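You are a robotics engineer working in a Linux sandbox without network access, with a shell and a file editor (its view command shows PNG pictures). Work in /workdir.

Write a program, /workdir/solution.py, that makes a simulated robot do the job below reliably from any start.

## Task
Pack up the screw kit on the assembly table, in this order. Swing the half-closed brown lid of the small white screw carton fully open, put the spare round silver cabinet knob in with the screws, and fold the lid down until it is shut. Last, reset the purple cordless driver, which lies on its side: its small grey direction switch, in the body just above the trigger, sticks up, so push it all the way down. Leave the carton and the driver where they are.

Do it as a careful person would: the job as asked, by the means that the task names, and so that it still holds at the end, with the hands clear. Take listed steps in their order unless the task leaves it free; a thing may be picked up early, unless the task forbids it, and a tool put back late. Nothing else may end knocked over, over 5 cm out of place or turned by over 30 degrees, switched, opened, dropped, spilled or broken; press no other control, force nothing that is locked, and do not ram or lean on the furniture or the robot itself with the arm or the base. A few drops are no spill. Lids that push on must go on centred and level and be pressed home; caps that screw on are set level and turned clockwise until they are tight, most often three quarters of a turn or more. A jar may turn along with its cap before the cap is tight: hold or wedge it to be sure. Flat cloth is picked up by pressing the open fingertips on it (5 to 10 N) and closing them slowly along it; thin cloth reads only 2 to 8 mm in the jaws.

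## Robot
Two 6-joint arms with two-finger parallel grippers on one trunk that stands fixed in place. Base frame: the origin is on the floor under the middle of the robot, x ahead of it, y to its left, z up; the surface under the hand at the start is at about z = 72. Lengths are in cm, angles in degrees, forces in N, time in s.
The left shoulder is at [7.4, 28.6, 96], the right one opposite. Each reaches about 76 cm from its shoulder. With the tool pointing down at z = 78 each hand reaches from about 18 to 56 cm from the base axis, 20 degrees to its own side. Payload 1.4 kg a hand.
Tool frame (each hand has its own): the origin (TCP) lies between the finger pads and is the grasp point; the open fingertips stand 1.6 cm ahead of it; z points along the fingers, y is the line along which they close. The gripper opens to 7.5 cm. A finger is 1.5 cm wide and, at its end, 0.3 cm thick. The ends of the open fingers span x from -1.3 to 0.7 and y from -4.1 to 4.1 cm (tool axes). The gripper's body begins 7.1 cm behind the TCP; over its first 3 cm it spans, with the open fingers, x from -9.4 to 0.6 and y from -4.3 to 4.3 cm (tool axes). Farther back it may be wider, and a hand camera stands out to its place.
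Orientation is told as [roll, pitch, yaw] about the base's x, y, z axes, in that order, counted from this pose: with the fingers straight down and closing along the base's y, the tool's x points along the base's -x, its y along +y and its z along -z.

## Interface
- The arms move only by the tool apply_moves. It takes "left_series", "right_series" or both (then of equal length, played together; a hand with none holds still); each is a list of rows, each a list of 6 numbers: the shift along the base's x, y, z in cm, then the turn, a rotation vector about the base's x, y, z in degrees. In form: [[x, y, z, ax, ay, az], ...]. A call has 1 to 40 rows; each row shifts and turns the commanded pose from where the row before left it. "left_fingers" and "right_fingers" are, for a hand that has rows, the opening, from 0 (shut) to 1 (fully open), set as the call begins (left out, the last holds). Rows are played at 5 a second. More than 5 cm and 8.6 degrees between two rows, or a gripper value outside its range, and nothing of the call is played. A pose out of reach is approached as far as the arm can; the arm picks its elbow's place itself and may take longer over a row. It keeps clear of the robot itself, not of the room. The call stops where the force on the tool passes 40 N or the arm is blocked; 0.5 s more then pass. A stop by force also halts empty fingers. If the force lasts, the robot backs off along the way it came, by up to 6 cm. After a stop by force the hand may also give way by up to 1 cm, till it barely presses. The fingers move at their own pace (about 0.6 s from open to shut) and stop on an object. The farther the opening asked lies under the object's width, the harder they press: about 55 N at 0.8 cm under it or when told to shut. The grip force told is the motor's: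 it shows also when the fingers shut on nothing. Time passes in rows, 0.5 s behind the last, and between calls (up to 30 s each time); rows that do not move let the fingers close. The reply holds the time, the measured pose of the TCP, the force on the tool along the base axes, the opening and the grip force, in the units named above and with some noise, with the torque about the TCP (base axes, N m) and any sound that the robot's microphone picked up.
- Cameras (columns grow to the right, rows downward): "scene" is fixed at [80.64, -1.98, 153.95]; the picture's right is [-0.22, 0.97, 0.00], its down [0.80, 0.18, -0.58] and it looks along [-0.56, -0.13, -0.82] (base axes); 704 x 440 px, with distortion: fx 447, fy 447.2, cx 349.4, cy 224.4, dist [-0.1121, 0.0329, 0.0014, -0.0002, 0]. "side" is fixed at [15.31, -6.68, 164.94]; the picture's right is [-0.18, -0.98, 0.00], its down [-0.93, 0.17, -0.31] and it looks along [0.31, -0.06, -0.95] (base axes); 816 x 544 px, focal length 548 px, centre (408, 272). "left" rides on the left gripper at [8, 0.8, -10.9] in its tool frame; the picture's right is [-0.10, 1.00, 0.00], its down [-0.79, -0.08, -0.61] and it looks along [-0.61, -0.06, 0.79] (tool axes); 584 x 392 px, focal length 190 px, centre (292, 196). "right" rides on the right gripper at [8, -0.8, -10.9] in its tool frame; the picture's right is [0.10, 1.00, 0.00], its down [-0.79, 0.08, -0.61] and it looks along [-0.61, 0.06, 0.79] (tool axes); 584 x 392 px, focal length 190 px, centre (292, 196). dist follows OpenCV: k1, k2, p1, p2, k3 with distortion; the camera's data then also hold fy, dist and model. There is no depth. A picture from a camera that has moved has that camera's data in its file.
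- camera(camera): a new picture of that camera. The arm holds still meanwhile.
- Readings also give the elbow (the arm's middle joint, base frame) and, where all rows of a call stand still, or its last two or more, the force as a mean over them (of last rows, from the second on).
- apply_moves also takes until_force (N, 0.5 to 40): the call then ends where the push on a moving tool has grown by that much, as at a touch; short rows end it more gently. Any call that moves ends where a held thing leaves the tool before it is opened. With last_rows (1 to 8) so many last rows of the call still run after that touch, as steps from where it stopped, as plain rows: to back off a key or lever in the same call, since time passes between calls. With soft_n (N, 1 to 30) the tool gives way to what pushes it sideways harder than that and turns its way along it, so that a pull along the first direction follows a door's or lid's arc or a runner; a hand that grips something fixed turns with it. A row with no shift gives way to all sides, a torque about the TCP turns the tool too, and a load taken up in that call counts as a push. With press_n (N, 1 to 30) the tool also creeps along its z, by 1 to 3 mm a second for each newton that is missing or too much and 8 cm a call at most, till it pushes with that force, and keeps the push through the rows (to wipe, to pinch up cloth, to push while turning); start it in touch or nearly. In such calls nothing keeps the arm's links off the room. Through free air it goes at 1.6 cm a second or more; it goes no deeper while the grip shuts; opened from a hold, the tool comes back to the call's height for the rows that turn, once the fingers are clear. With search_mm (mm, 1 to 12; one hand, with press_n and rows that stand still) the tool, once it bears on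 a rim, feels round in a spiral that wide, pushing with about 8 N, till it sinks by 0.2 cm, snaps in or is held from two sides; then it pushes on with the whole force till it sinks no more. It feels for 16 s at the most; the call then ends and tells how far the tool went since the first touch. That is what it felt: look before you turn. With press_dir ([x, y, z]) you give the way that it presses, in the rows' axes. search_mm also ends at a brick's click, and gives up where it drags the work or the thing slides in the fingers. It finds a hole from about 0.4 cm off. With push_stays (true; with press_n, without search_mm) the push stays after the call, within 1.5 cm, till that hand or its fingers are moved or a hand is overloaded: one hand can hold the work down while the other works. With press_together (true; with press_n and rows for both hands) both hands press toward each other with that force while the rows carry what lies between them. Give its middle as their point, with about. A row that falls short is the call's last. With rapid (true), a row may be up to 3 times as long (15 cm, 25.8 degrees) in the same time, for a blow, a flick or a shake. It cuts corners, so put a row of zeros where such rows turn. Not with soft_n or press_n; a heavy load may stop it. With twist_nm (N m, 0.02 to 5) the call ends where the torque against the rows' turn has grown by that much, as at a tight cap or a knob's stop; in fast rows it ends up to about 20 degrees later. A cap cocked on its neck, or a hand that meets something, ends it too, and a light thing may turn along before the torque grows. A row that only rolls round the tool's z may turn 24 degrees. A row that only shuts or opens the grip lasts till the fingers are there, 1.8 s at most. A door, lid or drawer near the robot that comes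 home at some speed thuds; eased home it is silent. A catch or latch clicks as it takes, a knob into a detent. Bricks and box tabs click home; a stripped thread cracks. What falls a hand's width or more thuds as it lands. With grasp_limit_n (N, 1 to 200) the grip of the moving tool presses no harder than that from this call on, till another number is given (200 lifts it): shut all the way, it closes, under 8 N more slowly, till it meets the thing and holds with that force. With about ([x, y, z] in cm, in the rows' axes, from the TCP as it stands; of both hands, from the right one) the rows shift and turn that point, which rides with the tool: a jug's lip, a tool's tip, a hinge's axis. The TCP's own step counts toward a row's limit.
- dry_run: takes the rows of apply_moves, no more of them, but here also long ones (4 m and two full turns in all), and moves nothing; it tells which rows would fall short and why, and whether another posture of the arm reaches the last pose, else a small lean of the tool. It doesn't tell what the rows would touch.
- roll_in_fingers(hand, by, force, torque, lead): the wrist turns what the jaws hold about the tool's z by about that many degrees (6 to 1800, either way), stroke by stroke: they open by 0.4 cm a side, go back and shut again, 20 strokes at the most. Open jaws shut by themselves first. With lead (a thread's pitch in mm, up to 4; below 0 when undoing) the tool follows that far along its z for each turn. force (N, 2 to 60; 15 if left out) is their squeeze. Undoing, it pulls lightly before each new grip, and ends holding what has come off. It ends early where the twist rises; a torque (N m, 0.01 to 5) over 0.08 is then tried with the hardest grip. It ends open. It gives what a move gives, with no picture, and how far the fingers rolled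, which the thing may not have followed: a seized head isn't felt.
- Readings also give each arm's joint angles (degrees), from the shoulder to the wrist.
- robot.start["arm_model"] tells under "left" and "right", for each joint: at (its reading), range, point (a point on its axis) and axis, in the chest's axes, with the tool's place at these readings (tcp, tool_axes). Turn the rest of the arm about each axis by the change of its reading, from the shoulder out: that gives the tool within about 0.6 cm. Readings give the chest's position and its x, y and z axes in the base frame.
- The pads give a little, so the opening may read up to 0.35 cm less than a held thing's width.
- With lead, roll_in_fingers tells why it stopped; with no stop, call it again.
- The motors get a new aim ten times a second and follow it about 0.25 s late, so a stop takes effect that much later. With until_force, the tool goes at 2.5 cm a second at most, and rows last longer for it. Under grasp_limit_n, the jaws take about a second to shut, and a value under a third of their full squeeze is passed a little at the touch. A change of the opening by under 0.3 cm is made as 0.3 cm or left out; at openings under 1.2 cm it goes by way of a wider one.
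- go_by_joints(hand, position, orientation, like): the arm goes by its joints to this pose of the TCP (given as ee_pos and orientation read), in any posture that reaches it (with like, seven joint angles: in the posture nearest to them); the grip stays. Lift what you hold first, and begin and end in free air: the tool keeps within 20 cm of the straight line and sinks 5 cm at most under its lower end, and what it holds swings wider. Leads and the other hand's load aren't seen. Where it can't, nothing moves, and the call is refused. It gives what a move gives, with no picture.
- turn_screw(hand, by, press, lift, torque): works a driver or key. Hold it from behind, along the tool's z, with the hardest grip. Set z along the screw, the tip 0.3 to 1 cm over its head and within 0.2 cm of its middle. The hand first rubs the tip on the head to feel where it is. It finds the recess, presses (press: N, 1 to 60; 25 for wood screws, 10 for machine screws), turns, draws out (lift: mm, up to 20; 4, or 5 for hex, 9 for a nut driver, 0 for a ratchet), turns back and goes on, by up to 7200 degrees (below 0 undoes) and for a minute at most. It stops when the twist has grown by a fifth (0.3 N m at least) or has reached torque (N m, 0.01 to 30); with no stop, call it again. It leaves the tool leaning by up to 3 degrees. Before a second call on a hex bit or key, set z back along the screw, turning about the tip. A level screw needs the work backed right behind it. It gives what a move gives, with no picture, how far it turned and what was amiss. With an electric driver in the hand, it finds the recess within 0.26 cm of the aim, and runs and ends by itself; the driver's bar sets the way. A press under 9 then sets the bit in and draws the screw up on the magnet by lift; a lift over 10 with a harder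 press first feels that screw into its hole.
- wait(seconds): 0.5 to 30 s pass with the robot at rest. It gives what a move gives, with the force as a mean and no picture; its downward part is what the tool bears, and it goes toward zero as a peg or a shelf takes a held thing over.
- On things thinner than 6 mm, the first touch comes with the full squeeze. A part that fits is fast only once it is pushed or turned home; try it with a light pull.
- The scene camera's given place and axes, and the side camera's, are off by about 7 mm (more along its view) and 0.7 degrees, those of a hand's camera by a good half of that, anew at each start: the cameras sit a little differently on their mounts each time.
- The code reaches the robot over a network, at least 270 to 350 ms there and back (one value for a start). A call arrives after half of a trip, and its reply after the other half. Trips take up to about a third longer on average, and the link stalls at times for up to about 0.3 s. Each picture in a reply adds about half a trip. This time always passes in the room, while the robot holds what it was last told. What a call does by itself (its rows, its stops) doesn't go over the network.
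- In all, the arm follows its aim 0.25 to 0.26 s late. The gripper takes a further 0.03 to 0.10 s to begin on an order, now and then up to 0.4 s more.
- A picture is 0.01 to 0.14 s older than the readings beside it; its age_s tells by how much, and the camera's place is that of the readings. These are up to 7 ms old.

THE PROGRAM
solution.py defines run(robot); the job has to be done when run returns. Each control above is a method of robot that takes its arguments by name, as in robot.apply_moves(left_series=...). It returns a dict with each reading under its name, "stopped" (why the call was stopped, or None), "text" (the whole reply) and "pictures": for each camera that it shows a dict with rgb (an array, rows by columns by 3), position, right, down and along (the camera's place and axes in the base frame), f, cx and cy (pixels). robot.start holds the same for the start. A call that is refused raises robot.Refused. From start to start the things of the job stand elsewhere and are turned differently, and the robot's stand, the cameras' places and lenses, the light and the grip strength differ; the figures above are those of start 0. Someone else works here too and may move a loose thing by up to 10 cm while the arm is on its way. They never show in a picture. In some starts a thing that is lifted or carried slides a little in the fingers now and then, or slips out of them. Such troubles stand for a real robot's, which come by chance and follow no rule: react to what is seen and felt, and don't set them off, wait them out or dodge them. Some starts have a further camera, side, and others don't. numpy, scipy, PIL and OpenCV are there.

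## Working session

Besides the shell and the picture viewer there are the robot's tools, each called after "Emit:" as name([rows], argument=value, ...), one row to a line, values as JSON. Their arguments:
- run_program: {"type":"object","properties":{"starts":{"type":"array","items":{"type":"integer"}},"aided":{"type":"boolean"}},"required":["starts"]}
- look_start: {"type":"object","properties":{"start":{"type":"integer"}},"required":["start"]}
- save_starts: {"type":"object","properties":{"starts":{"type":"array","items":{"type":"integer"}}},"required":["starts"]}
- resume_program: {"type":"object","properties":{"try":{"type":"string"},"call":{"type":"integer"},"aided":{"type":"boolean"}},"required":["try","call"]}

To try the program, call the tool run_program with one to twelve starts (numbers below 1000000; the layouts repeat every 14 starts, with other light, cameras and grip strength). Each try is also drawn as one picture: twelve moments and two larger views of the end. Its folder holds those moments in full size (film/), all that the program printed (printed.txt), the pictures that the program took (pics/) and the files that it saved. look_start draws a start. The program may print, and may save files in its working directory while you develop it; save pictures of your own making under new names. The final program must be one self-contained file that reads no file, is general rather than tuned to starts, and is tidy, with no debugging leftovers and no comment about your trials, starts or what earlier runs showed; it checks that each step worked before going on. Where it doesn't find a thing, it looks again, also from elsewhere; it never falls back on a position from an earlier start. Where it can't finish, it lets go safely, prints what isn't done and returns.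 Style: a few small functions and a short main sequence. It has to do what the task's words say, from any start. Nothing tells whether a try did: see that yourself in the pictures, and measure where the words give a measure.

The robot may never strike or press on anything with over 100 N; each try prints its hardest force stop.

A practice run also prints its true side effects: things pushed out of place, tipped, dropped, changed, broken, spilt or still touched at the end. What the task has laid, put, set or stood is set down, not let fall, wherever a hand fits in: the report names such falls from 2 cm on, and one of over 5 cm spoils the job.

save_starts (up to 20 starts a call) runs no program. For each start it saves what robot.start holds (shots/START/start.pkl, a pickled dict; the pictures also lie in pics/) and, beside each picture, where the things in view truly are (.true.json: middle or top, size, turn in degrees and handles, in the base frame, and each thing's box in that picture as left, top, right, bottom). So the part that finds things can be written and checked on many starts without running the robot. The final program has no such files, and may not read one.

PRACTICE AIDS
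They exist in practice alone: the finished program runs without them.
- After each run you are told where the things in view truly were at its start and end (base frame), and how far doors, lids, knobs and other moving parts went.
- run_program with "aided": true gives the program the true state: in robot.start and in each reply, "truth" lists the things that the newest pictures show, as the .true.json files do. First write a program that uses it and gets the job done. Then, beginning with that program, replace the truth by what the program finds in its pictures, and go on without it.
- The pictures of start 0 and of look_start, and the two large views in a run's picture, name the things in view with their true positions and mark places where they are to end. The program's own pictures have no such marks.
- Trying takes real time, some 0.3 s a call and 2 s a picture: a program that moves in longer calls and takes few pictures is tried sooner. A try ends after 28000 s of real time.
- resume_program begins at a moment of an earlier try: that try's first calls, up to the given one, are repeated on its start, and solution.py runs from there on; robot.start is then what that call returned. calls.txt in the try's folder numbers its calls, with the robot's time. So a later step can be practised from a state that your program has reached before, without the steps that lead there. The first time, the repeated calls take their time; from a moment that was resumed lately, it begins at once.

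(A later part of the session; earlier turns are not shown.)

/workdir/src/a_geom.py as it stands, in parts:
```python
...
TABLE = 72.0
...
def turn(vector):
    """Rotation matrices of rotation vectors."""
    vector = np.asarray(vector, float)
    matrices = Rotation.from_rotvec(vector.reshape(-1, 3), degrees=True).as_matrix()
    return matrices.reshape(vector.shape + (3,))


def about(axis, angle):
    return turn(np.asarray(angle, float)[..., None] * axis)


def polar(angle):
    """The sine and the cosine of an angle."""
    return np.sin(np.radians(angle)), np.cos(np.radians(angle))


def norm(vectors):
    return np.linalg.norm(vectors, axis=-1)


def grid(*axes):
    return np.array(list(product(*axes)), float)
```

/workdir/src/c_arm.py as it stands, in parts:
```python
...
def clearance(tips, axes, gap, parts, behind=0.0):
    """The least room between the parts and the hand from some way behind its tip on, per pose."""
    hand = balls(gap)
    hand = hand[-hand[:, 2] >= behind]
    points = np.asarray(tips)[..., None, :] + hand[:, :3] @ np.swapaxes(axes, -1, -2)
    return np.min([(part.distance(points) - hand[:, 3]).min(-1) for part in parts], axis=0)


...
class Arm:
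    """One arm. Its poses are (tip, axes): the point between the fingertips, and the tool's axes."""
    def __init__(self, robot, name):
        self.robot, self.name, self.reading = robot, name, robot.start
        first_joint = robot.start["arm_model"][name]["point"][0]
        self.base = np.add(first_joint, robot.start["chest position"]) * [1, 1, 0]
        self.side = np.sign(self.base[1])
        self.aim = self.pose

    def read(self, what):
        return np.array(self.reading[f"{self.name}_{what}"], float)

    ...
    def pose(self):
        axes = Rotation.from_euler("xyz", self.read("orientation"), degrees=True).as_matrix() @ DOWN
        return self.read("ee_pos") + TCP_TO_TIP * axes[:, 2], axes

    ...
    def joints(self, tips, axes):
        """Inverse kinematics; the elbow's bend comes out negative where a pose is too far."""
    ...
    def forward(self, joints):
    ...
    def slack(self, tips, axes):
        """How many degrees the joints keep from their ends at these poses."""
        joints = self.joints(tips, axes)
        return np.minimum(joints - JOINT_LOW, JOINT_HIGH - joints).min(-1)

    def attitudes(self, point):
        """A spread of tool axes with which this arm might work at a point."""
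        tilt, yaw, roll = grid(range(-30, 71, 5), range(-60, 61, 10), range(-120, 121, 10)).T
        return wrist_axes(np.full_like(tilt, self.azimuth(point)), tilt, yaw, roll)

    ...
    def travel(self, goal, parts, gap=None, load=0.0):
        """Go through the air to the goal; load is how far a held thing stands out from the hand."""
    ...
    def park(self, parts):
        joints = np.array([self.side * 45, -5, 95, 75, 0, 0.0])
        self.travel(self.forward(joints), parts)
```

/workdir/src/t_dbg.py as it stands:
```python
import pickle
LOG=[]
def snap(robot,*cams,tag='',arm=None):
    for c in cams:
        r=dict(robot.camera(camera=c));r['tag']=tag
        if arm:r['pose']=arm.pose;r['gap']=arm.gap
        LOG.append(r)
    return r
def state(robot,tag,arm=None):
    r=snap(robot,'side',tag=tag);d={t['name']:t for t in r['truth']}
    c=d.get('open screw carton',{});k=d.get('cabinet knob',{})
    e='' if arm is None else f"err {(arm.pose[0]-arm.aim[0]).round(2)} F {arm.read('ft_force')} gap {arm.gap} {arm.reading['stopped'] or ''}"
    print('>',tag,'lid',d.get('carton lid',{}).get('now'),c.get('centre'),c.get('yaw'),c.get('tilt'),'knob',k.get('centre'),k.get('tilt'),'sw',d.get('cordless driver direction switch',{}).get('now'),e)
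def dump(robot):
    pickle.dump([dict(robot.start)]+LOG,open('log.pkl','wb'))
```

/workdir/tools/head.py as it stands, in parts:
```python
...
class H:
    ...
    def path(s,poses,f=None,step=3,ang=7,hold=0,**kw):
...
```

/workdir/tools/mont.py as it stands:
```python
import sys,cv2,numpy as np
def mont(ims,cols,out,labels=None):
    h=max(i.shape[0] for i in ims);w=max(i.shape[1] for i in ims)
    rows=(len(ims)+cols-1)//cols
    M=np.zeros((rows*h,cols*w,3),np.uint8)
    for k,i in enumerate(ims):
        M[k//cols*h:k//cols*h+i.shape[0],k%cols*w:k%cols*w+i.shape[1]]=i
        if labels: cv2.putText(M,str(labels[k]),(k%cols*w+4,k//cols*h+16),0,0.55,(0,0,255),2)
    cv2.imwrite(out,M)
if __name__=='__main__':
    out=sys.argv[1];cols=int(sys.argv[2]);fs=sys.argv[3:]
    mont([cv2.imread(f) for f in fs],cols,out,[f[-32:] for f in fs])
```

View /workdir/view/a.png

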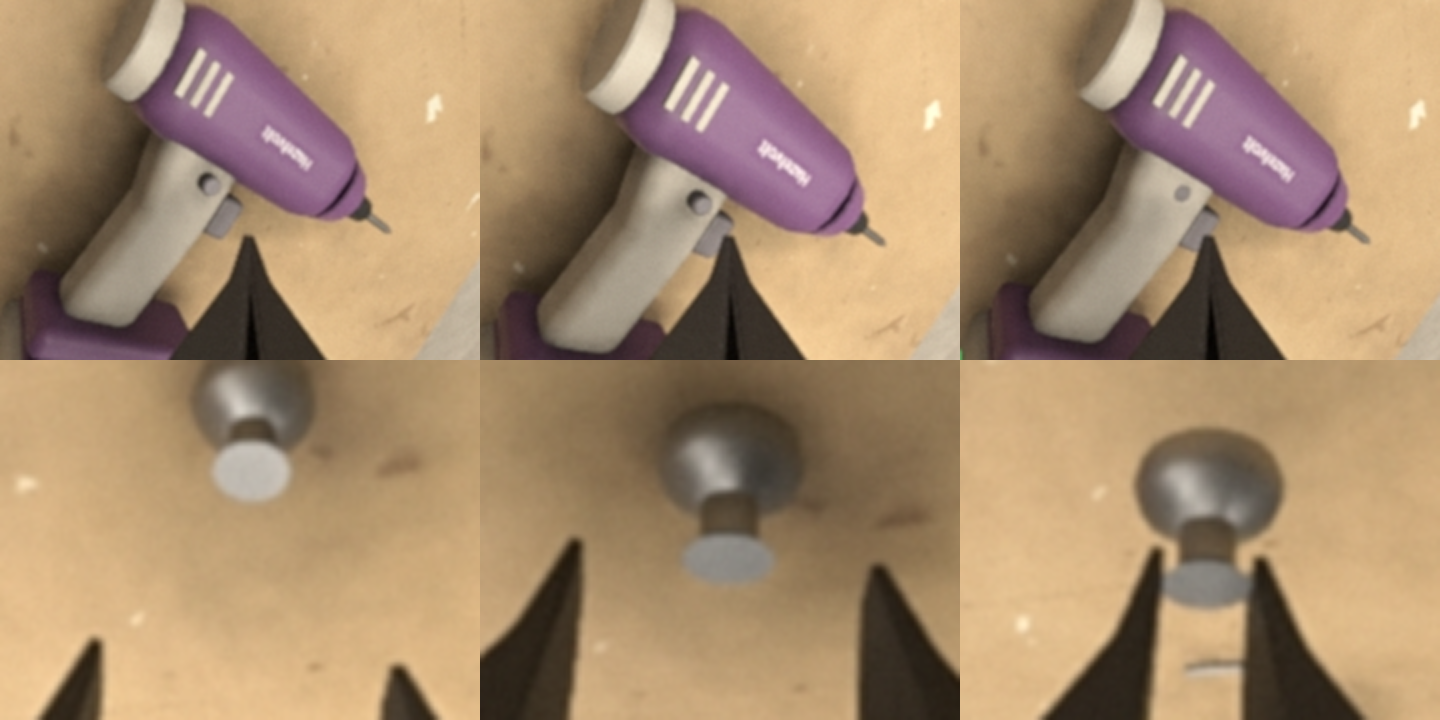

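```bash
cd /workdir; cat > src/b_model.py <<'E'
# ---------------------------------------------------------------- shapes

class Part:
    """A convex solid of one colour."""

    def __init__(self, name, colour, corners):
        self.name, self.colour, self.corners = name, colour, np.asarray(corners, float)
        self.planes = np.unique(ConvexHull(self.corners).equations.round(4), axis=0)

    def placed(self, rotation, shift):
        part = copy.copy(self)
        normals = self.planes[:, :3] @ rotation.T
        part.corners = self.corners @ rotation.T + shift
        part.planes = np.c_[normals, self.planes[:, 3] - normals @ shift]
        return part

    def distance(self, points):
        return (points @ self.planes[:, :3].T + self.planes[:, 3]).max(-1)

    def entry(self, eye, rays):
        """At what multiple of each ray from the eye the solid begins; infinity for a miss."""
        slope = rays @ self.planes[:, :3].T + 1e-12
        crossing = -(self.planes[:, :3] @ eye + self.planes[:, 3]) / slope
        enter = np.where(slope < 0, crossing, 0).max(-1)
        leave = np.where(slope > 0, crossing, np.inf).min(-1)
        return np.where(enter < leave, enter, np.inf)


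def lathe(axis, centre, *profile):
    """Corners of a round solid from its (place along the axis, radius) pairs."""
    ring = about(axis, np.arange(0, 360, 18)) @ np.roll(axis, 1)
    return np.concatenate([np.add(centre, at * axis + radius * ring) for at, radius in profile])


def moved(parts, rotation, shift):
    return [part.placed(rotation, np.asarray(shift, float)) for part in parts]


HINGE = np.array([-5.0, 0.0, 7.6])
LID_OPEN = 170.0
FLAP_RADIUS = 10.2
BOX = [Part("wall", "white", grid((4.85, 5), (-6, 6), (0, 7.5))),
       Part("wall", "white", grid((-5, -4.85), (-6, 6), (0, 7.5))),
       Part("wall", "white", grid((-5, 5), (5.85, 6), (0, 7.5))),
       Part("wall", "white", grid((-5, 5), (-6, -5.85), (0, 7.5))),
       Part("floor", "dark", grid((-4.85, 4.85), (-5.85, 5.85), (0, 0.2)))]
LID = [Part("lid", "brown", grid((0, 10.1), (-6, 6), (-0.05, 0.05))),
       Part("flap", "white", grid((10.1, 10.2), (-5.7, 5.7), (-2, 0)))]
KNOB = [Part("head", "steel", lathe(Z, (0, 0, 0), (0, 1.3), (0.4, 1.6), (0.8, 1.5), (1.4, 0.6))),
        Part("stem", "steel", lathe(Z, (0, 0, 0), (1.4, 0.55), (2.4, 0.55))),
        Part("flange", "steel", lathe(Z, (0, 0, 0), (2.4, 0.9), (2.7, 0.9)))]
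DRIVER = [Part("motor", "purple", lathe(X, (0, 3.65, 2.85), (-4.7, 2.3), (-3.5, 2.7), (5.5, 2.7), (9.8, 1.8))),
          Part("cap", "white", lathe(X, (0, 3.65, 2.85), (-6.1, 2.3), (-4.7, 2.3))),
          Part("chuck", "dark", lathe(X, (0, 3.65, 2.85), (9.8, 1.1), (12.5, 0.8))),
          Part("handle", "white", grid((-2.8, 1.2), (-9.3, 1.1), (1.5, 4.8))),
          Part("trigger", "steel", grid((1.5, 3.0), (-2.4, 0.1), (2.3, 4.0))),
          Part("foot", "purple", grid((-4.2, 6.2), (-11.8, -9.3), (0.4, 6.7))),
          Part("battery", "white", grid((-4.2, 7.0), (-16.3, -11.8), (0.1, 7.3)))]
FURNITURE = [Part("table", None, grid((0, 150), (-150, 150), (0, TABLE))),
             Part("chest", None, grid((-10, 16), (-45, 45), (0, 88)))]


def stand(parts, pose):
    """The parts of a thing at pose = (x, y, z, yaw, state); z is the table's height under it."""
    return moved(parts, about(Z, pose[3]), pose[:3])


def on_thing(pose, points):
    """Base coordinates of points given in a thing's own frame."""
    return np.asarray(points, float) @ about(Z, pose[3]).T + pose[:3]


def carton_parts(pose):
    """The carton's x runs from the hinge to the front, and its state is the lid's angle."""
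    return stand(BOX + moved(LID, about(Y, -pose[4]), HINGE), pose)


def knob_parts(pose):
    """The knob's state is how far its stem leans from upright toward its x."""
    parts = moved(KNOB, about(Y, pose[4]), [0, 0, 0])
    return stand(moved(parts, np.eye(3), -Z * min(part.corners[:, 2].min() for part in parts)), pose)


def driver_parts(pose):
    return stand(DRIVER, pose)


def on_arc(carton, radius, angle, along=0.0):
    """A point at some distance and angle from the carton's hinge."""
    sin, cos = polar(angle)
    return on_thing(carton, HINGE + [radius * cos, along, radius * sin])


E
cat > src/d_see.py <<'E'
# ---------------------------------------------------------------- pictures

# Bounds on lightness, warmth and purpleness: logarithms, counted from the table's own colour.
COLOURS = {"table": [(-0.8, 0.3), (-0.12, 0.15), (-0.08, 0.08)],
           "brown": [(-9, 0.2), (0.15, 9), (-0.1, 0.2)],
           "white": [(-1.1, 9), (-9, -0.1), (-0.1, 0.15)],
           "steel": [(-9, 9), (-9, -0.1), (-0.1, 0.15)],
           "purple": [(-9, 9), (-9, -0.15), (0.17, 9)],
           "dark": [(-9, -0.6), (-9, 9), (-9, 9)]}
SOFTNESS = np.array([0.15, 0.05, 0.03])
WORK_AREA = grid(range(35, 76, 2), range(-30, 31, 2), [TABLE])


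def sample(image, pixels):
    """An image's values at pixels given in an array of shape (rows, columns, 2)."""
    return cv2.remap(image, pixels.astype(np.float32), None, cv2.INTER_LINEAR)


class View:
    """One picture with its camera. Errors of the camera's pose are turns about the pivot."""

    def __init__(self, picture):
        self.eye = np.array(picture["position"], float)
        self.axes = Rotation.from_matrix(np.transpose([picture[key] for key in ("right", "down", "along")])).as_matrix()
        self.focal = np.array([picture["f"], picture.get("fy", picture["f"])], float)
        self.centre = np.array([picture["cx"], picture["cy"]]) - 0.5
        self.distortion = picture.get("dist", np.zeros(5))
        self.pivot, self.wobble, self.height_error = self.eye, 0.7, 0.7
        self.rgb = picture["rgb"]
        red, green, blue = np.log(self.rgb.astype(np.float32) + 8).transpose(2, 0, 1)
        self.shades = np.dstack([(red + green + blue) / 3, red - blue, (red + blue) / 2 - green])
        self.free = np.ones(self.rgb.shape[:2], np.float32)

    def project(self, points):
        local = (points - self.eye) @ self.axes
        x, y = np.moveaxis(local[..., :2] / np.maximum(local[..., 2:], 0.1), -1, 0)
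        k1, k2, p1, p2, k3 = self.distortion
        square = np.minimum(x * x + y * y, 2)
        gain = 1 + square * (k1 + square * (k2 + square * k3)) + 2 * (p1 * y + p2 * x)
        return np.stack([x * gain + p2 * square, y * gain + p1 * square], -1) * self.focal + self.centre

    def turned(self, spin):
        view, rotation = copy.copy(self), turn(spin)
        view.axes, view.eye = rotation @ self.axes, self.pivot + rotation @ (self.eye - self.pivot)
        return view

    def shows(self, pixels):
        return sample(self.free, pixels[None])[0] > 0.99

    def table_colour(self):
        """The commonest warm colour where the work area is."""
        pixels = self.project(WORK_AREA)
        shades = sample(self.shades, pixels[None])[0][self.shows(pixels)]
        shades = shades[shades[:, 0] > np.median(shades[:, 0]) - 0.3]
        return np.median(shades[shades[:, 1] > np.percentile(shades[:, 1], 75) - 0.12], axis=0)

    def sort_colours(self, table):
        """For each colour, a map from -1 (surely not) to 1 (surely), with 0 where the view is blocked."""
        shades = cv2.GaussianBlur(self.shades, (0, 0), 0.8) - table
        self.colours = {}
        for name, bounds in COLOURS.items():
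            low, high = np.transpose(bounds)
            margin = (np.minimum(shades - low, high - shades) / SOFTNESS).min(-1)
            self.colours[name] = (np.clip(margin, -1, 1) * self.free).astype(np.float32)


def patches(view, parts, cells=26):
    """Points that cover the parts as the view sees them, and a rim round them, with their colours."""
    corners = np.concatenate([part.corners for part in parts])
    middle = (corners.min(0) + corners.max(0)) / 2
    across = np.linalg.svd([middle - view.eye])[2][1:]
    reach = 1.15 * np.abs((corners - middle) @ across.T).max() + 0.5
    rays = middle - view.eye + grid(*[np.linspace(-reach, reach, cells)] * 2) @ across
    depths = np.array([part.entry(view.eye, rays) for part in parts])
    hit = np.isfinite(depths.min(0))
    kept = ndimage.binary_dilation(hit.reshape(cells, cells), iterations=2).ravel()
    points = view.eye + rays * np.where(hit, depths.min(0), 1)[:, None]
    colours = np.where(hit, np.array([part.colour for part in parts])[depths.argmin(0)], "table")
    return points[kept], colours[kept]


def colour_scores(view, parts, shifts):
    """How well the picture's colours agree with the parts, from -1 to 1, for each shift of them."""
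    points, colours = patches(view, parts)
    pixels = view.project(points + shifts[:, None])
    return sum(sample(view.colours[name], pixels[:, colours == name]).sum(1) for name in set(colours)) / len(points)


def outline(view, parts, spacing=4):
    """Points on the parts' visible outlines, each as two corners and a share of the way between."""
    corners = np.concatenate([part.corners for part in parts])
    pixels, offset, found = view.project(corners), 0, []
    for part in parts:
        ring = offset + cv2.convexHull(np.float32(pixels[offset:offset + len(part.corners)]), returnPoints=False)[:, 0]
        offset += len(part.corners)
        lengths = np.r_[0, np.cumsum(norm(pixels[np.roll(ring, -1)] - pixels[ring]))]
        places = np.interp(np.arange(spacing / 2, min(lengths[-1], 2000), spacing), lengths, np.arange(len(lengths)))
        found += [(ring[int(at)], ring[(int(at) + 1) % len(ring)], at % 1) for at in places]
    first, second, share = np.reshape(found, (-1, 3)).T
    first, second = first.astype(int), second.astype(int)
    rays = corners[first] + share[:, None] * (corners[second] - corners[first]) - view.eye
    blocked = np.min([part.entry(view.eye, rays) for part in parts], axis=0) < 1 - 0.4 / norm(rays)
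    seen = ~blocked & view.shows(view.project(rays + view.eye))
    return first[seen], second[seen], share[seen, None]


def edge_offsets(view, pixels, normals, reach):
    """For each pixel, how far along its normal the likeliest edge lies, and how clear it is."""
    along = np.arange(-reach - 1, reach + 1.1, 0.25)
    line = pixels[:, None] + along[:, None] * normals[:, None]
    beside = (normals[:, ::-1] * [1, -1])[:, None]
    profile = sum(sample(view.shades, line + step * beside) for step in (-1.5, 0, 1.5)) / 3
    slope = 4 * norm(ndimage.gaussian_filter1d(profile, 3, axis=1, order=1) * [1, 1.5, 2])
    peaks = (slope == ndimage.maximum_filter1d(slope, 3, axis=1)) & (np.abs(along) <= reach)
    strength = np.clip((slope - 0.01) / 0.05, 0, 1) * peaks
    best = (strength * np.exp(-0.7 * (along / reach) ** 2)).argmax(1)
    return along[best], strength[np.arange(len(best)), best]


def fit_edges(view, shape, pose, spread, reaches=(7, 5, 4, 3, 2, 2)):
    """Fit a thing's outlines to the picture's edges, letting the camera turn a little as well.

    Returns the pose, the turned view and the share of the outlines that found an edge.
    """
    spread = np.r_[spread, [view.wobble] * 3]
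    change = np.zeros(len(spread))
    for reach in reaches:
        first, second, share = outline(view.turned(change[5:] * spread[5:]), shape(pose + (change * spread)[:5]))
        if len(share) < 12:
            return pose, view, 0.0

        def pixels(change, ahead=0.0):
            corners = np.concatenate([part.corners for part in shape(pose + (change * spread)[:5])])
            points = corners[first] + (share + ahead) * (corners[second] - corners[first])
            return view.turned(change[5:] * spread[5:]).project(points)

        here = pixels(change)
        normals = (pixels(change, 0.01) - here)[:, ::-1] * [1, -1]
        normals /= norm(normals)[:, None] + 1e-12
        offsets, strength = edge_offsets(view, here, normals, reach)
        slopes = np.array([((pixels(change + 0.01 * unit) - here) * normals).sum(1) * 100 for unit in np.eye(8)]).T
        step = np.zeros(8)
        for _ in range(5):
            weights = strength / (1 + (3 * (offsets - slopes @ step) / reach) ** 2) / 1.5 ** 2
            step = np.linalg.solve(slopes.T * weights @ slopes + np.eye(8), slopes.T * weights @ offsets - change)
        change += step
    support = np.mean(np.minimum(2 * strength, 1) * (np.abs(offsets - slopes @ step) < 1))
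    return pose + (change * spread)[:5], view.turned(change[5:] * spread[5:]), support


E
cat > tools/lab.py <<'E'
import sys,pickle,json,glob,time
sys.path.insert(0,'/workdir/tools')
from mont import mont
import os
SRC=[f for f in sorted(glob.glob('/workdir/src/[a-s]_*.py'))]
exec(compile(''.join(open(f).read() for f in SRC),'/tmp/all.py','exec'))
open('/tmp/all.py','w').write(''.join(open(f).read() for f in SRC))
np.set_printoptions(precision=2,suppress=True,linewidth=160)
def start(n): return pickle.load(open(f'/workdir/shots/{n}/start.pkl','rb'))
def tposes(things):
    T={t['name']:t for t in things};o={}
    if 'open screw carton' in T:
        c=T['open screw carton'];o['carton']=np.array([*c['centre'][:2],72,c['yaw']+180,T.get('carton lid',{}).get('now',np.nan)])
    if 'cabinet knob' in T:
        c=T['cabinet knob'];o['knob']=np.array([*c['centre'][:2],c['foot_top_z'][0],0,c['tilt']])
    if 'cordless driver' in T:
        c=T['cordless driver'];s=T.get('cordless driver direction switch',{})
        xy=np.array(c['centre'][:2])+(about(Z,c['yaw']+18)@[-1.2,3.2,0])[:2]
        o['driver']=np.array([*s.get('centre',xy)[:2],72,c['yaw'],s.get('now',np.nan)])
    return o
def truth(n):
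    things=[t for f in glob.glob(f'/workdir/shots/{n}/pics/*.true.json') for t in json.load(open(f))['things']]
    return tposes(things)
def draw(view,parts,size=360,pad=12,spacing=4,rad=1):
    a,b,s=outline(view,parts,spacing);c=np.concatenate([p.corners for p in parts])
    uv=view.project(c[a]+s*(c[b]-c[a]))
    if len(uv)==0:return np.zeros((size,size,3),np.uint8)
    mid=(uv.min(0)+uv.max(0))/2;h=(uv.max(0)-uv.min(0)).max()/2+pad;k=size/2/h
    M=np.array([[k,0,size/2-k*mid[0]],[0,k,size/2-k*mid[1]]])
    im=cv2.warpAffine(np.ascontiguousarray(view.rgb[...,::-1]),M,(size,size),flags=cv2.INTER_CUBIC)
    for p in (uv-mid)*k+size/2: cv2.circle(im,tuple((p*8).astype(int)),int(8*rad),(255,0,0),-1,cv2.LINE_AA,3)
    return im
E
python3 - <<'E'
import sys;sys.path.insert(0,'/workdir/tools')
from lab import *
ims=[]
for n in (0,1,2,3,4,5):
    s=start(n);T=truth(n)
    for cam in ('scene','side'):
        v=View(s['pictures'][cam]);t=time.time()
        p,v2,sup=fit_edges(v,carton_parts,T['carton'],[.01,.01,.7,.1,.1],(12,10,7,5,4,3,2,2))
        p,v2,sup=fit_edges(v2,carton_parts,p,[1,1,.7,2,3])
        print(n,cam,p-T['carton'],round(sup,2),v.table_colour(),round(time.time()-t,2))
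        ims.append(draw(v2,carton_parts(p),240))
mont(ims,6,'/workdir/view/a.png')
E
```

```text
0 scene [-0.69  0.21 -1.05  0.13  0.67] 0.96 [ 5.14  0.43 -0.05] 0.07
0 side [ 0.24 -0.53 -0.66  0.1  -0.06] 0.94 [ 5.    0.5  -0.06] 0.07
1 scene [0.09 0.07 0.99 0.25 0.18] 0.91 [ 5.22  0.31 -0.06] 0.06
1 side [0.07 0.5  0.49 0.12 0.26] 0.86 [ 5.22  0.37 -0.06] 0.07
2 scene [-0.17  0.17 -0.35  0.14  0.47] 0.94 [ 5.26  0.42 -0.06] 0.06
2 side [-0.24 -0.27 -1.21 -0.26  0.55] 0.98 [ 5.08  0.42 -0.06] 0.06
3 scene [-0.2   0.63 -3.04 -0.79 -2.98] 0.67 [ 5.31  0.28 -0.05] 0.07
3 side [-0.24 -0.07 -0.54  0.05  0.72] 0.88 [ 5.19  0.32 -0.06] 0.07
4 scene [-0.14  0.76  0.42 -0.05  0.49] 0.9 [ 5.24  0.39 -0.03] 0.07
4 side [-0.13 -0.37  0.18 -0.05  0.57] 0.94 [ 5.22  0.35 -0.04] 0.07
5 scene [-0.81  0.22  0.16 -0.08  0.28] 0.88 [ 5.09  0.34 -0.03] 0.07
5 side [-0.01  0.08 -0.26  0.03  0.46] 0.85 [ 5.07  0.31 -0.04] 0.06
```

View /workdir/view/a.png

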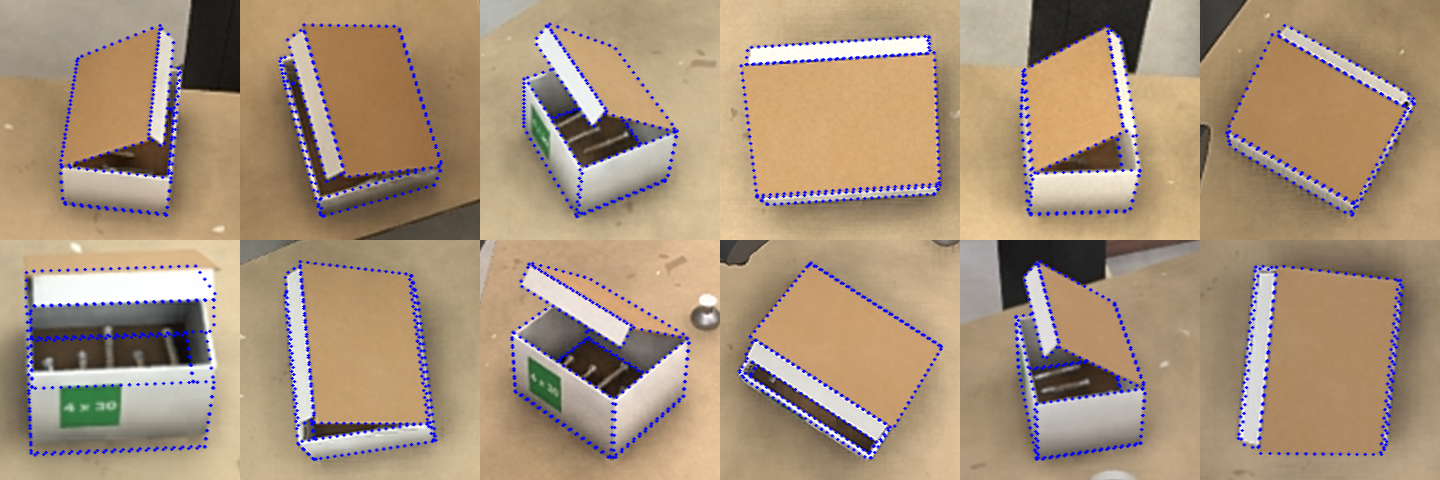

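```bash
cd /workdir; python3 - <<'E'
import sys;sys.path.insert(0,'/workdir/tools')
from lab import *
ims=[]
L=pickle.load(open('runs/006_start0/log.pkl','rb'))
D=np.array([62.22,-15.92,72,-18,.8])
for i in (42,57):
    e=L[i];v=View(e['pictures']['right']);v.pivot=e['pose'][0];v.wobble=3
    p,v2,sup=fit_edges(v,driver_parts,D,[1,1,.5,2,.1],(14,12,10,7,5,4,3,2,2));print(p-D,sup)
    ims.append(draw(v2,driver_parts(p),480,spacing=5))
for n,cam in ((3,'scene'),(4,'side'),(1,'scene'),(6,'scene')):
    v=View(start(n)['pictures'][cam]);D=truth(n)['driver']
    p,v2,sup=fit_edges(v,driver_parts,D,[1,1,.5,2,.1],(10,7,5,4,3,2,2));print(p-D,sup)
    ims.append(draw(v2,driver_parts(p),480,spacing=3))
mont(ims,3,'/workdir/view/a.png')
E
```

```text
[ 0.43 -1.1  -0.25 -0.25  0.  ] 0.5983301225154329
[ 0.45 -0.94 -0.18 -0.15  0.  ] 0.5801658326988316
[-1.36 -1.19  0.13 -1.22  0.  ] 0.33895435658764994
[-0.05  0.11  0.41 -0.85  0.  ] 0.6230893692740368Traceback (most recent call last):
  File "<stdin>", line 11, in <module>
KeyError: 'driver'
```

View /workdir/view/a.png

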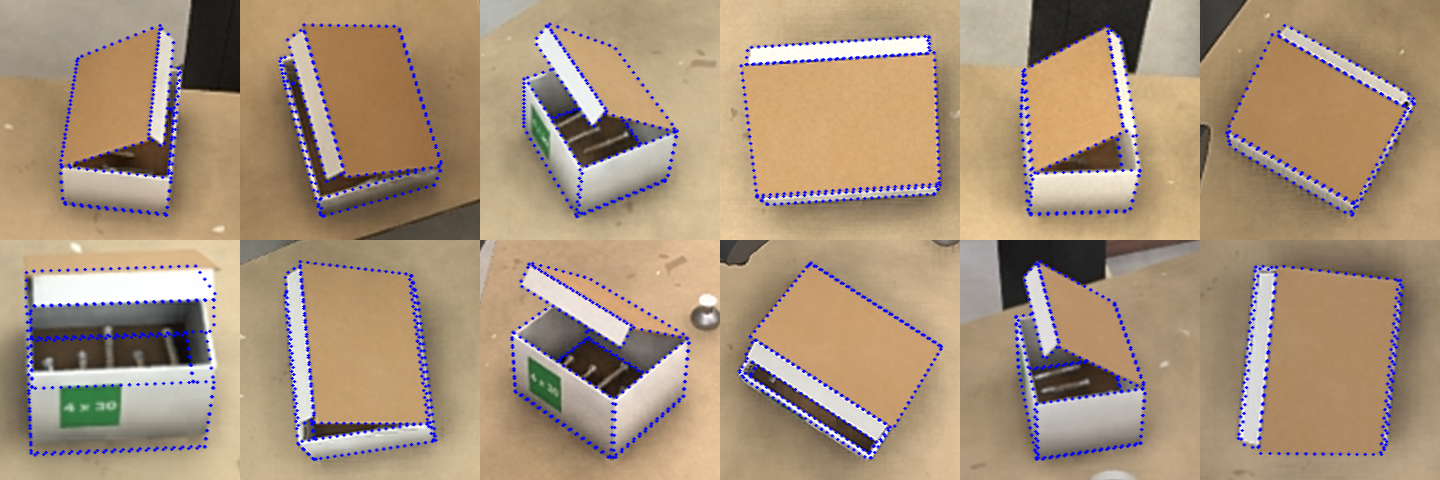

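```bash
cd /workdir; python3 - <<'E'
import sys;sys.path.insert(0,'/workdir/tools')
from lab import *
ims=[]
L=pickle.load(open('runs/006_start0/log.pkl','rb'))
D=np.array([62.22,-15.92,72,-18,.8])
for i in (42,57):
    e=L[i];v=View(e['pictures']['right']);v.pivot=e['pose'][0];v.wobble=3
    p,v2,sup=fit_edges(v,driver_parts,D,[1,1,.5,2,.1],(14,12,10,7,5,4,3,2,2))
    ims.append(draw(v2,driver_parts(p),480,spacing=5))
for n,cam in ((3,'scene'),(4,'side'),(5,'scene'),(6,'scene')):
    v=View(start(n)['pictures'][cam]);D=truth(n)['driver'];D[4]=.8
    p,v2,sup=fit_edges(v,driver_parts,D,[1,1,.5,2,.1],(10,7,5,4,3,2,2));print(p-D,sup)
    ims.append(draw(v2,driver_parts(p),480,spacing=3))
mont(ims,3,'/workdir/view/a.png')
for n in range(20):print(n,list(truth(n)),end='; ')
E
```

```text
[-1.36 -1.19  0.13 -1.22  0.  ] 0.33895435658764994
[-0.05  0.11  0.41 -0.85  0.  ] 0.6230893692740368
[-0.73  0.3  -0.35 -0.52  0.  ] 0.5707317073170731Traceback (most recent call last):
  File "<stdin>", line 11, in <module>
KeyError: 'driver'
```

View /workdir/view/a.png

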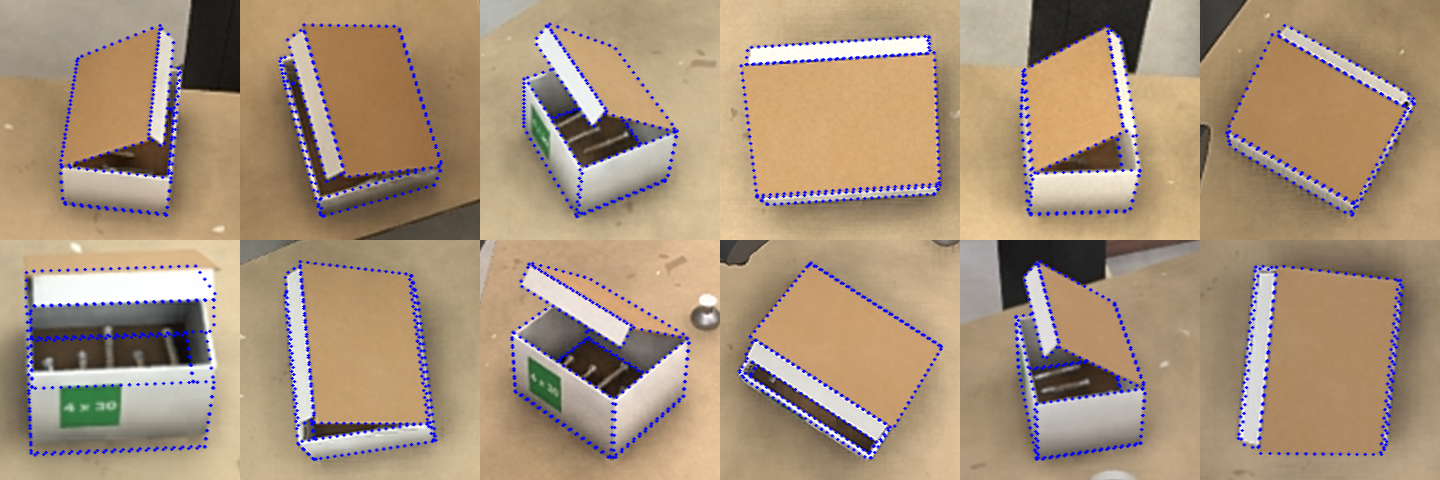

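```bash
cd /workdir; cat > /tmp/body.py <<'E'
def run(robot):
    L,R=Arm(robot,'left'),Arm(robot,'right')
    L.park(FURNITURE);R.park(FURNITURE)
    snap(robot,'scene','side',tag='parked')
    for a in (L,R):
        j=np.array([-a.side*15,-20,95,85,0,-a.side*-15.]);g=a.forward(j);print(g[0],g[1][:,2],a.slack(*g))
        a.travel(g,FURNITURE);snap(robot,a.name,tag='survey',arm=a);a.park(FURNITURE)
    d={t['name']:t for e in [robot.start]+LOG for t in e['truth']}
    c=d['open screw carton'];C=np.array([*c['centre'][:2],72,c['yaw']+180,39.8])
    c=d['cordless driver'];D=np.array([c['centre'][0]-1.2,c['centre'][1]+3.2,72,-18,.8]);K=np.array([*d['cabinet knob']['centre'][:2],72,0,0])
    parts=FURNITURE+carton_parts(C)+driver_parts(D)+knob_parts(K)
    rng=np.random.default_rng(int(1000*abs(robot.start['left_ee_pos'][0])))
    for tag,p,dist,n,gap in (('driver',D[:3]+5*Z,(4,10),7,7.5),('knob',K[:3]+1.4*Z,(4,9),4,7.5),('carton',C[:3]+5*Z,(13,17),4,7.5)):
        a=L if p[1]>0 else R
        for o in (L,R):
            if o is not a:o.park(parts)
        A=a.attitudes(p);T=p-A[:,:,2]*rng.uniform(*dist,len(A))[:,None]
        ok=(a.slack(T,A)>5)&(clearance(T,A,gap,parts)>2.5)
        lean=np.degrees(np.arccos(-A[:,2,2]));ok&=lean<lean[ok].min()+20
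        idx=rng.choice(np.flatnonzero(ok),n,replace=False);idx=idx[np.argsort(a.joints(T[idx],A[idx])[:,5])]
        for i in idx:
            a.travel((T[i],A[i]),parts,gap=gap);snap(robot,a.name,tag=tag,arm=a)
    L.park(parts);R.park(parts)
    dump(robot)
E
cat src/a_geom.py src/b_model.py src/c_arm.py src/t_dbg.py /tmp/body.py > solution.py; python3 -c "import solution"
```

```text
(no output)
```

Emit:
run_program(starts=[1,3,6,8], aided=true)

```text
start 1: the program crashed; ended at 22 s after 10 calls; force stops 0; side effects: none; picture: runs/007_start1/film.png
truly, at the start (base frame, cm): carton lid middle [51.9, 4.5, 83.1], turned to 39.8 degrees (shut 0.0, open 170.0); cabinet knob middle [69.2, -0.9, 73.3], turned -121.0 degrees; open screw carton middle [51.8, 3.7, 75.7], turned 80.0 degrees; cordless driver direction switch middle [67.2, -16.0, 75.5], slid to 0.8 (shut 0.0, open 0.8); carcass screw middle [47.4, 3.1, 72.8], turned 87.0 degrees; carcass screw middle [49.6, 3.2, 72.8], turned 82.0 degrees; carcass screw middle [51.8, 5.1, 72.8], turned 78.0 degrees; carcass screw middle [53.7, 2.4, 72.8], turned 86.0 degrees; battery pack middle [64.0, -29.7, 75.7], turned -18.0 degrees
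truly, at the end (base frame, cm): carton lid middle [51.9, 4.5, 83.1], turned to 39.8 degrees (shut 0.0, open 170.0); cabinet knob middle [69.2, -0.9, 73.3], turned -121.0 degrees; open screw carton middle [51.8, 3.7, 75.7], turned 80.0 degrees; cordless driver direction switch middle [67.2, -16.0, 75.5], slid to 0.8 (shut 0.0, open 0.8)
truly, parts that move: carton lid turns from 0 (shut) to 170 (open) degrees: 39.8 at the start, 39.8 to 39.8 on the way, 39.8 at the end; cordless driver direction switch slides from 0 (shut) to 8 (open) mm: 8 at the start, 8 to 8 on the way, 8 at the end
[ 27.06938647  23.18549846 101.78395278] [ 0.33036609 -0.08852133 -0.93969262] 16.700000000000003
[ 27.06938647 -23.16549846 101.78395278] [ 0.33036609  0.08852133 -0.93969262] 16.700000000000003
Traceback (most recent call last):
  File "solution.py", line 334, in run
    c=d['cordless driver'];D=np.array([c['centre'][0]-1.2,c['centre'][1]+3.2,72,-18,.8]);K=np.array([*d['cabinet knob']['centre'][:2],72,0,0])
      ~^^^^^^^^^^^^^^^^^^^
KeyError: 'cordless driver'

start 3: the program ran to its end; ended at 99 s after 45 calls; force stops 0; side effects: none; picture: runs/007_start3/film.png
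truly, at the start (base frame, cm): carton lid middle [43.0, -12.1, 83.1], turned to 39.8 degrees (shut 0.0, open 170.0); cabinet knob middle [60.2, 17.1, 73.3], turned -13.0 degrees; open screw carton middle [42.9, -12.9, 75.7], turned 83.0 degrees; cordless driver direction switch middle [62.2, -16.0, 75.5], slid to 0.8 (shut 0.0, open 0.8); carcass screw middle [38.5, -13.7, 72.8], turned 89.0 degrees; carcass screw middle [40.8, -13.5, 72.8], turned 85.0 degrees; carcass screw middle [42.9, -11.5, 72.8], turned 81.0 degrees; carcass screw middle [44.9, -14.1, 72.8], turned 88.0 degrees; carcass screw middle [47.4, -12.5, 72.8], turned 90.0 degrees; battery pack middle [59.0, -29.7, 75.7], turned -18.0 degrees; cordless driver middle [63.5, -19.2, 75.2], turned -18.0 degrees; cordless driver trigger middle [64.4, -18.3, 75.1], slid to -0.0 (shut 0.0, open 0.8)
truly, at the end (base frame, cm): carton lid middle [43.0, -12.1, 83.1], turned to 39.8 degrees (shut 0.0, open 170.0); cabinet knob middle [60.2, 17.1, 73.3], turned -13.0 degrees; open screw carton middle [42.9, -12.9, 75.7], turned 83.0 degrees; cordless driver direction switch middle [62.2, -16.0, 75.5], slid to 0.8 (shut 0.0, open 0.8)
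truly, parts that move: carton lid turns from 0 (shut) to 170 (open) degrees: 39.8 at the start, 39.8 to 39.8 on the way, 39.8 at the end; cordless driver direction switch slides from 0 (shut) to 8 (open) mm: 8 at the start, 8 to 8 on the way, 8 at the end; cordless driver trigger slides from 0 (shut) to 8 (open) mm: -0 at the start, -0 to -0 on the way, -0 at the end; battery release button turns from 0 (shut) to 10 (open) degrees: -0 at the start, -0 to -0 on the way, -0 at the end; cordless driver chuck turns from 0 (shut) to 360 (open) degrees: -0 at the start, -0 to -0 on the way, -0 at the end
[ 27.04938647  23.16549846 101.78395278] [ 0.33036609 -0.08852133 -0.93969262] 16.700000000000003
[ 27.04938647 -23.18549846 101.78395278] [ 0.33036609  0.08852133 -0.93969262] 16.700000000000003

start 6: the program crashed; ended at 22 s after 10 calls; force stops 0; side effects: none; picture: runs/007_start6/film.png
truly, at the start (base frame, cm): carton lid middle [41.9, 11.8, 83.1], turned to 39.8 degrees (shut 0.0, open 170.0); cabinet knob middle [63.7, -2.5, 73.3], turned -17.0 degrees; open screw carton middle [41.6, 12.5, 75.7], turned -65.0 degrees; cordless driver direction switch middle [62.2, -16.0, 75.5], slid to 0.8 (shut 0.0, open 0.8); carcass screw middle [39.3, 12.5, 72.8], turned -59.0 degrees; carcass screw middle [42.3, 11.4, 72.8], turned -67.0 degrees; carcass screw middle [43.1, 14.2, 72.8], turned -63.0 degrees
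truly, at the end (base frame, cm): carton lid middle [41.9, 11.8, 83.1], turned to 39.8 degrees (shut 0.0, open 170.0); cabinet knob middle [63.7, -2.5, 73.3], turned -17.0 degrees; open screw carton middle [41.6, 12.5, 75.7], turned -65.0 degrees; cordless driver direction switch middle [62.2, -16.0, 75.5], slid to 0.8 (shut 0.0, open 0.8); battery pack middle [59.0, -29.8, 75.7], turned -18.0 degrees
truly, parts that move: carton lid turns from 0 (shut) to 170 (open) degrees: 39.8 at the start, 39.8 to 39.8 on the way, 39.8 at the end; cordless driver direction switch slides from 0 (shut) to 8 (open) mm: 8 at the start, 8 to 8 on the way, 8 at the end
[ 27.04938647  23.19549846 101.78395278] [ 0.33036609 -0.08852133 -0.93969262] 16.700000000000003
[ 27.04938647 -23.15549846 101.78395278] [ 0.33036609  0.08852133 -0.93969262] 16.700000000000003
Traceback (most recent call last):
  File "solution.py", line 334, in run
    c=d['cordless driver'];D=np.array([c['centre'][0]-1.2,c['centre'][1]+3.2,72,-18,.8]);K=np.array([*d['cabinet knob']['centre'][:2],72,0,0])
      ~^^^^^^^^^^^^^^^^^^^
KeyError: 'cordless driver'

start 8: the program ran to its end; ended at 96 s after 46 calls; force stops 0; side effects: none; picture: runs/007_start8/film.png
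truly, at the start (base frame, cm): carton lid middle [37.4, -3.4, 83.1], turned to 39.8 degrees (shut 0.0, open 170.0); cabinet knob middle [60.7, -2.7, 73.3], turned 149.0 degrees; open screw carton middle [37.7, -4.1, 75.7], turned 114.0 degrees; cordless driver direction switch middle [62.2, -16.0, 75.5], slid to 0.8 (shut 0.0, open 0.8); carcass screw middle [37.0, -3.0, 72.8], turned 112.0 degrees; carcass screw middle [34.3, -7.1, 72.8], turned 121.0 degrees; carcass screw middle [36.2, -5.7, 72.8], turned 116.0 degrees; carcass screw middle [40.0, -4.1, 72.8], turned 120.0 degrees; battery pack middle [59.0, -29.8, 75.7], turned -18.0 degrees; cordless driver middle [63.4, -19.2, 75.2], turned -18.0 degrees; cordless driver trigger middle [64.4, -18.4, 75.1], slid to -0.0 (shut 0.0, open 0.8); battery release button middle [64.5, -31.8, 75.7], turned to -0.0 degrees (shut 0.0, open 10.0)
truly, at the end (base frame, cm): carton lid middle [37.4, -3.4, 83.1], turned to 39.8 degrees (shut 0.0, open 170.0); cabinet knob middle [53.8, -9.3, 73.3], turned 149.0 degrees; open screw carton middle [37.7, -4.1, 75.7], turned 114.0 degrees; cordless driver direction switch middle [62.2, -16.0, 75.5], slid to 0.8 (shut 0.0, open 0.8)
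truly, parts that move: carton lid turns from 0 (shut) to 170 (open) degrees: 39.8 at the start, 39.8 to 39.8 on the way, 39.8 at the end; cordless driver direction switch slides from 0 (shut) to 8 (open) mm: 8 at the start, 8 to 8 on the way, 8 at the end; cordless driver trigger slides from 0 (shut) to 8 (open) mm: -0 at the start, -0 to -0 on the way, -0 at the end; battery release button turns from 0 (shut) to 10 (open) degrees: -0 at the start, -0 to -0 on the way, -0 at the end; cordless driver chuck turns from 0 (shut) to 360 (open) degrees: -0 at the start, -0 to -0 on the way, -0 at the end
[ 27.03938647  23.19549846 101.78395278] [ 0.33036609 -0.08852133 -0.93969262] 16.700000000000003
[ 27.03938647 -23.15549846 101.78395278] [ 0.33036609  0.08852133 -0.93969262] 16.700000000000003
```

```bash
cd /workdir; ls runs/007_start1/pics | grep png | tr '\n' ' '; python3 - <<'E'
import sys;sys.path.insert(0,'/workdir/tools')
from mont import mont
import cv2,glob
ims=[]
for n in (1,6):
    fs=sorted(glob.glob(f'runs/007_start{n}/pics/*.png'))[4:]
    for f in fs:
        if 'side' in f: continue
        im=cv2.imread(f);ims.append(cv2.resize(im,(468,int(468*im.shape[0]/im.shape[1])),interpolation=cv2.INTER_AREA))
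mont(ims,3,'view/a.png')
E
```

```text
000_left.png 000_right.png 000_scene.png 000_side.png 004_scene.png 005_side.png 007_left.png 011_right.png 
```

View /workdir/view/a.png

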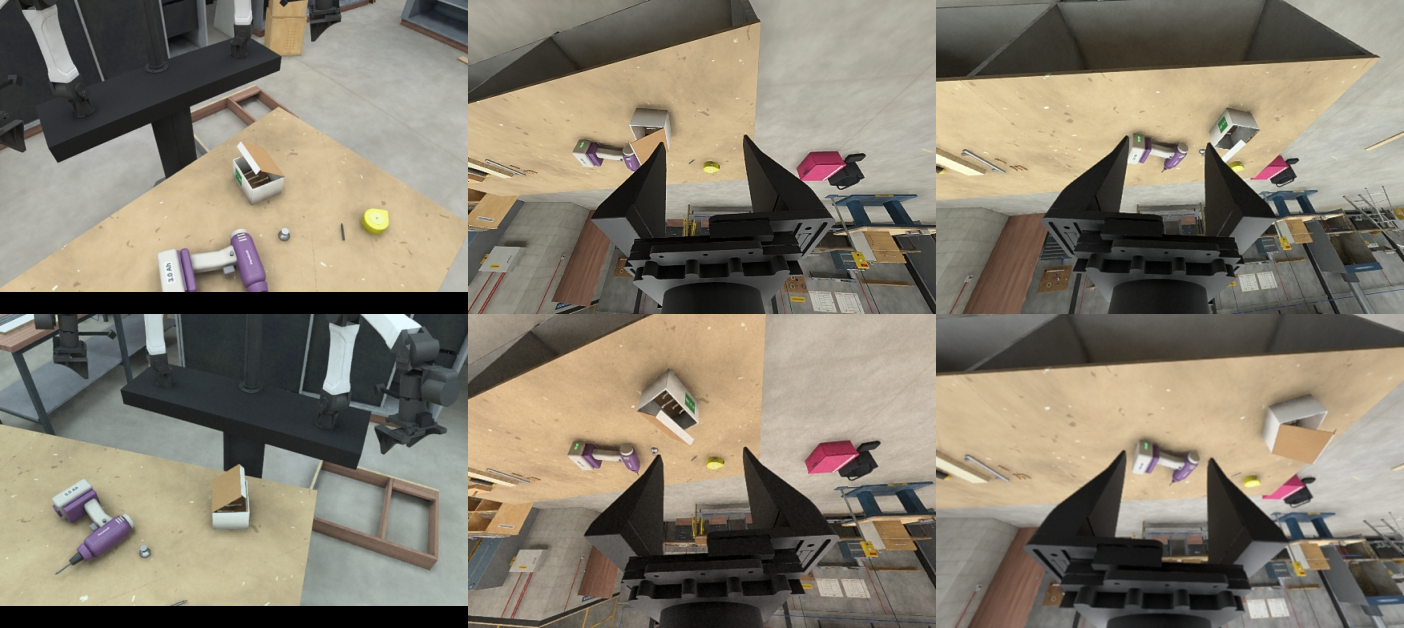

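```bash
cd /workdir; python3 - <<'E'
import sys;sys.path.insert(0,'/workdir/tools')
from lab import *
ims=[]
for n in (3,8):
  L=pickle.load(open(f'runs/007_start{n}/log.pkl','rb'))
  D=np.array([62.2,-16,72,-18,.8])
  for e in [e for e in L if e.get('tag')=='driver'][::3]:
    v=View(list(e['pictures'].values())[0]);v.pivot=e['pose'][0];v.wobble=3
    v.sort_colours(v.table_colour())
    sh=grid(np.arange(-4,4,.4),np.arange(-4,4,.4),[0]);sc=colour_scores(v,driver_parts(D),sh);D0=D+np.r_[sh[sc.argmax()],0,0]
    p,v2,sup=fit_edges(v,driver_parts,D0,[1,1,.5,2,.1]);print(sc.max().round(2),D0-D,p-D,round(sup,2))
    ims.append(draw(v2,driver_parts(p),480,spacing=6,rad=.8))
mont(ims,3,'/workdir/view/a.png')
E
```

```text
0.44 [0.  0.4 0.  0.  0. ] [-0.2  -0.35  0.02 -0.46  0.  ] 0.46
0.32 [-1.2 -1.2  0.   0.   0. ] [-0.71 -1.27 -0.34 -0.73  0.  ] 0.61
0.57 [-0.4 -1.6  0.   0.   0. ] [-0.2  -1.45 -0.43 -0.4   0.  ] 0.56
0.29 [ 0.  -0.4  0.   0.   0. ] [ 0.25  0.08 -0.76 -0.39  0.  ] 0.43
0.42 [-0.4 -0.4  0.   0.   0. ] [ 0.63 -0.62 -0.43 -0.31  0.  ] 0.53
0.57 [ 0.4 -0.4  0.   0.   0. ] [ 0.84  0.17 -0.86 -0.75  0.  ] 0.42
```

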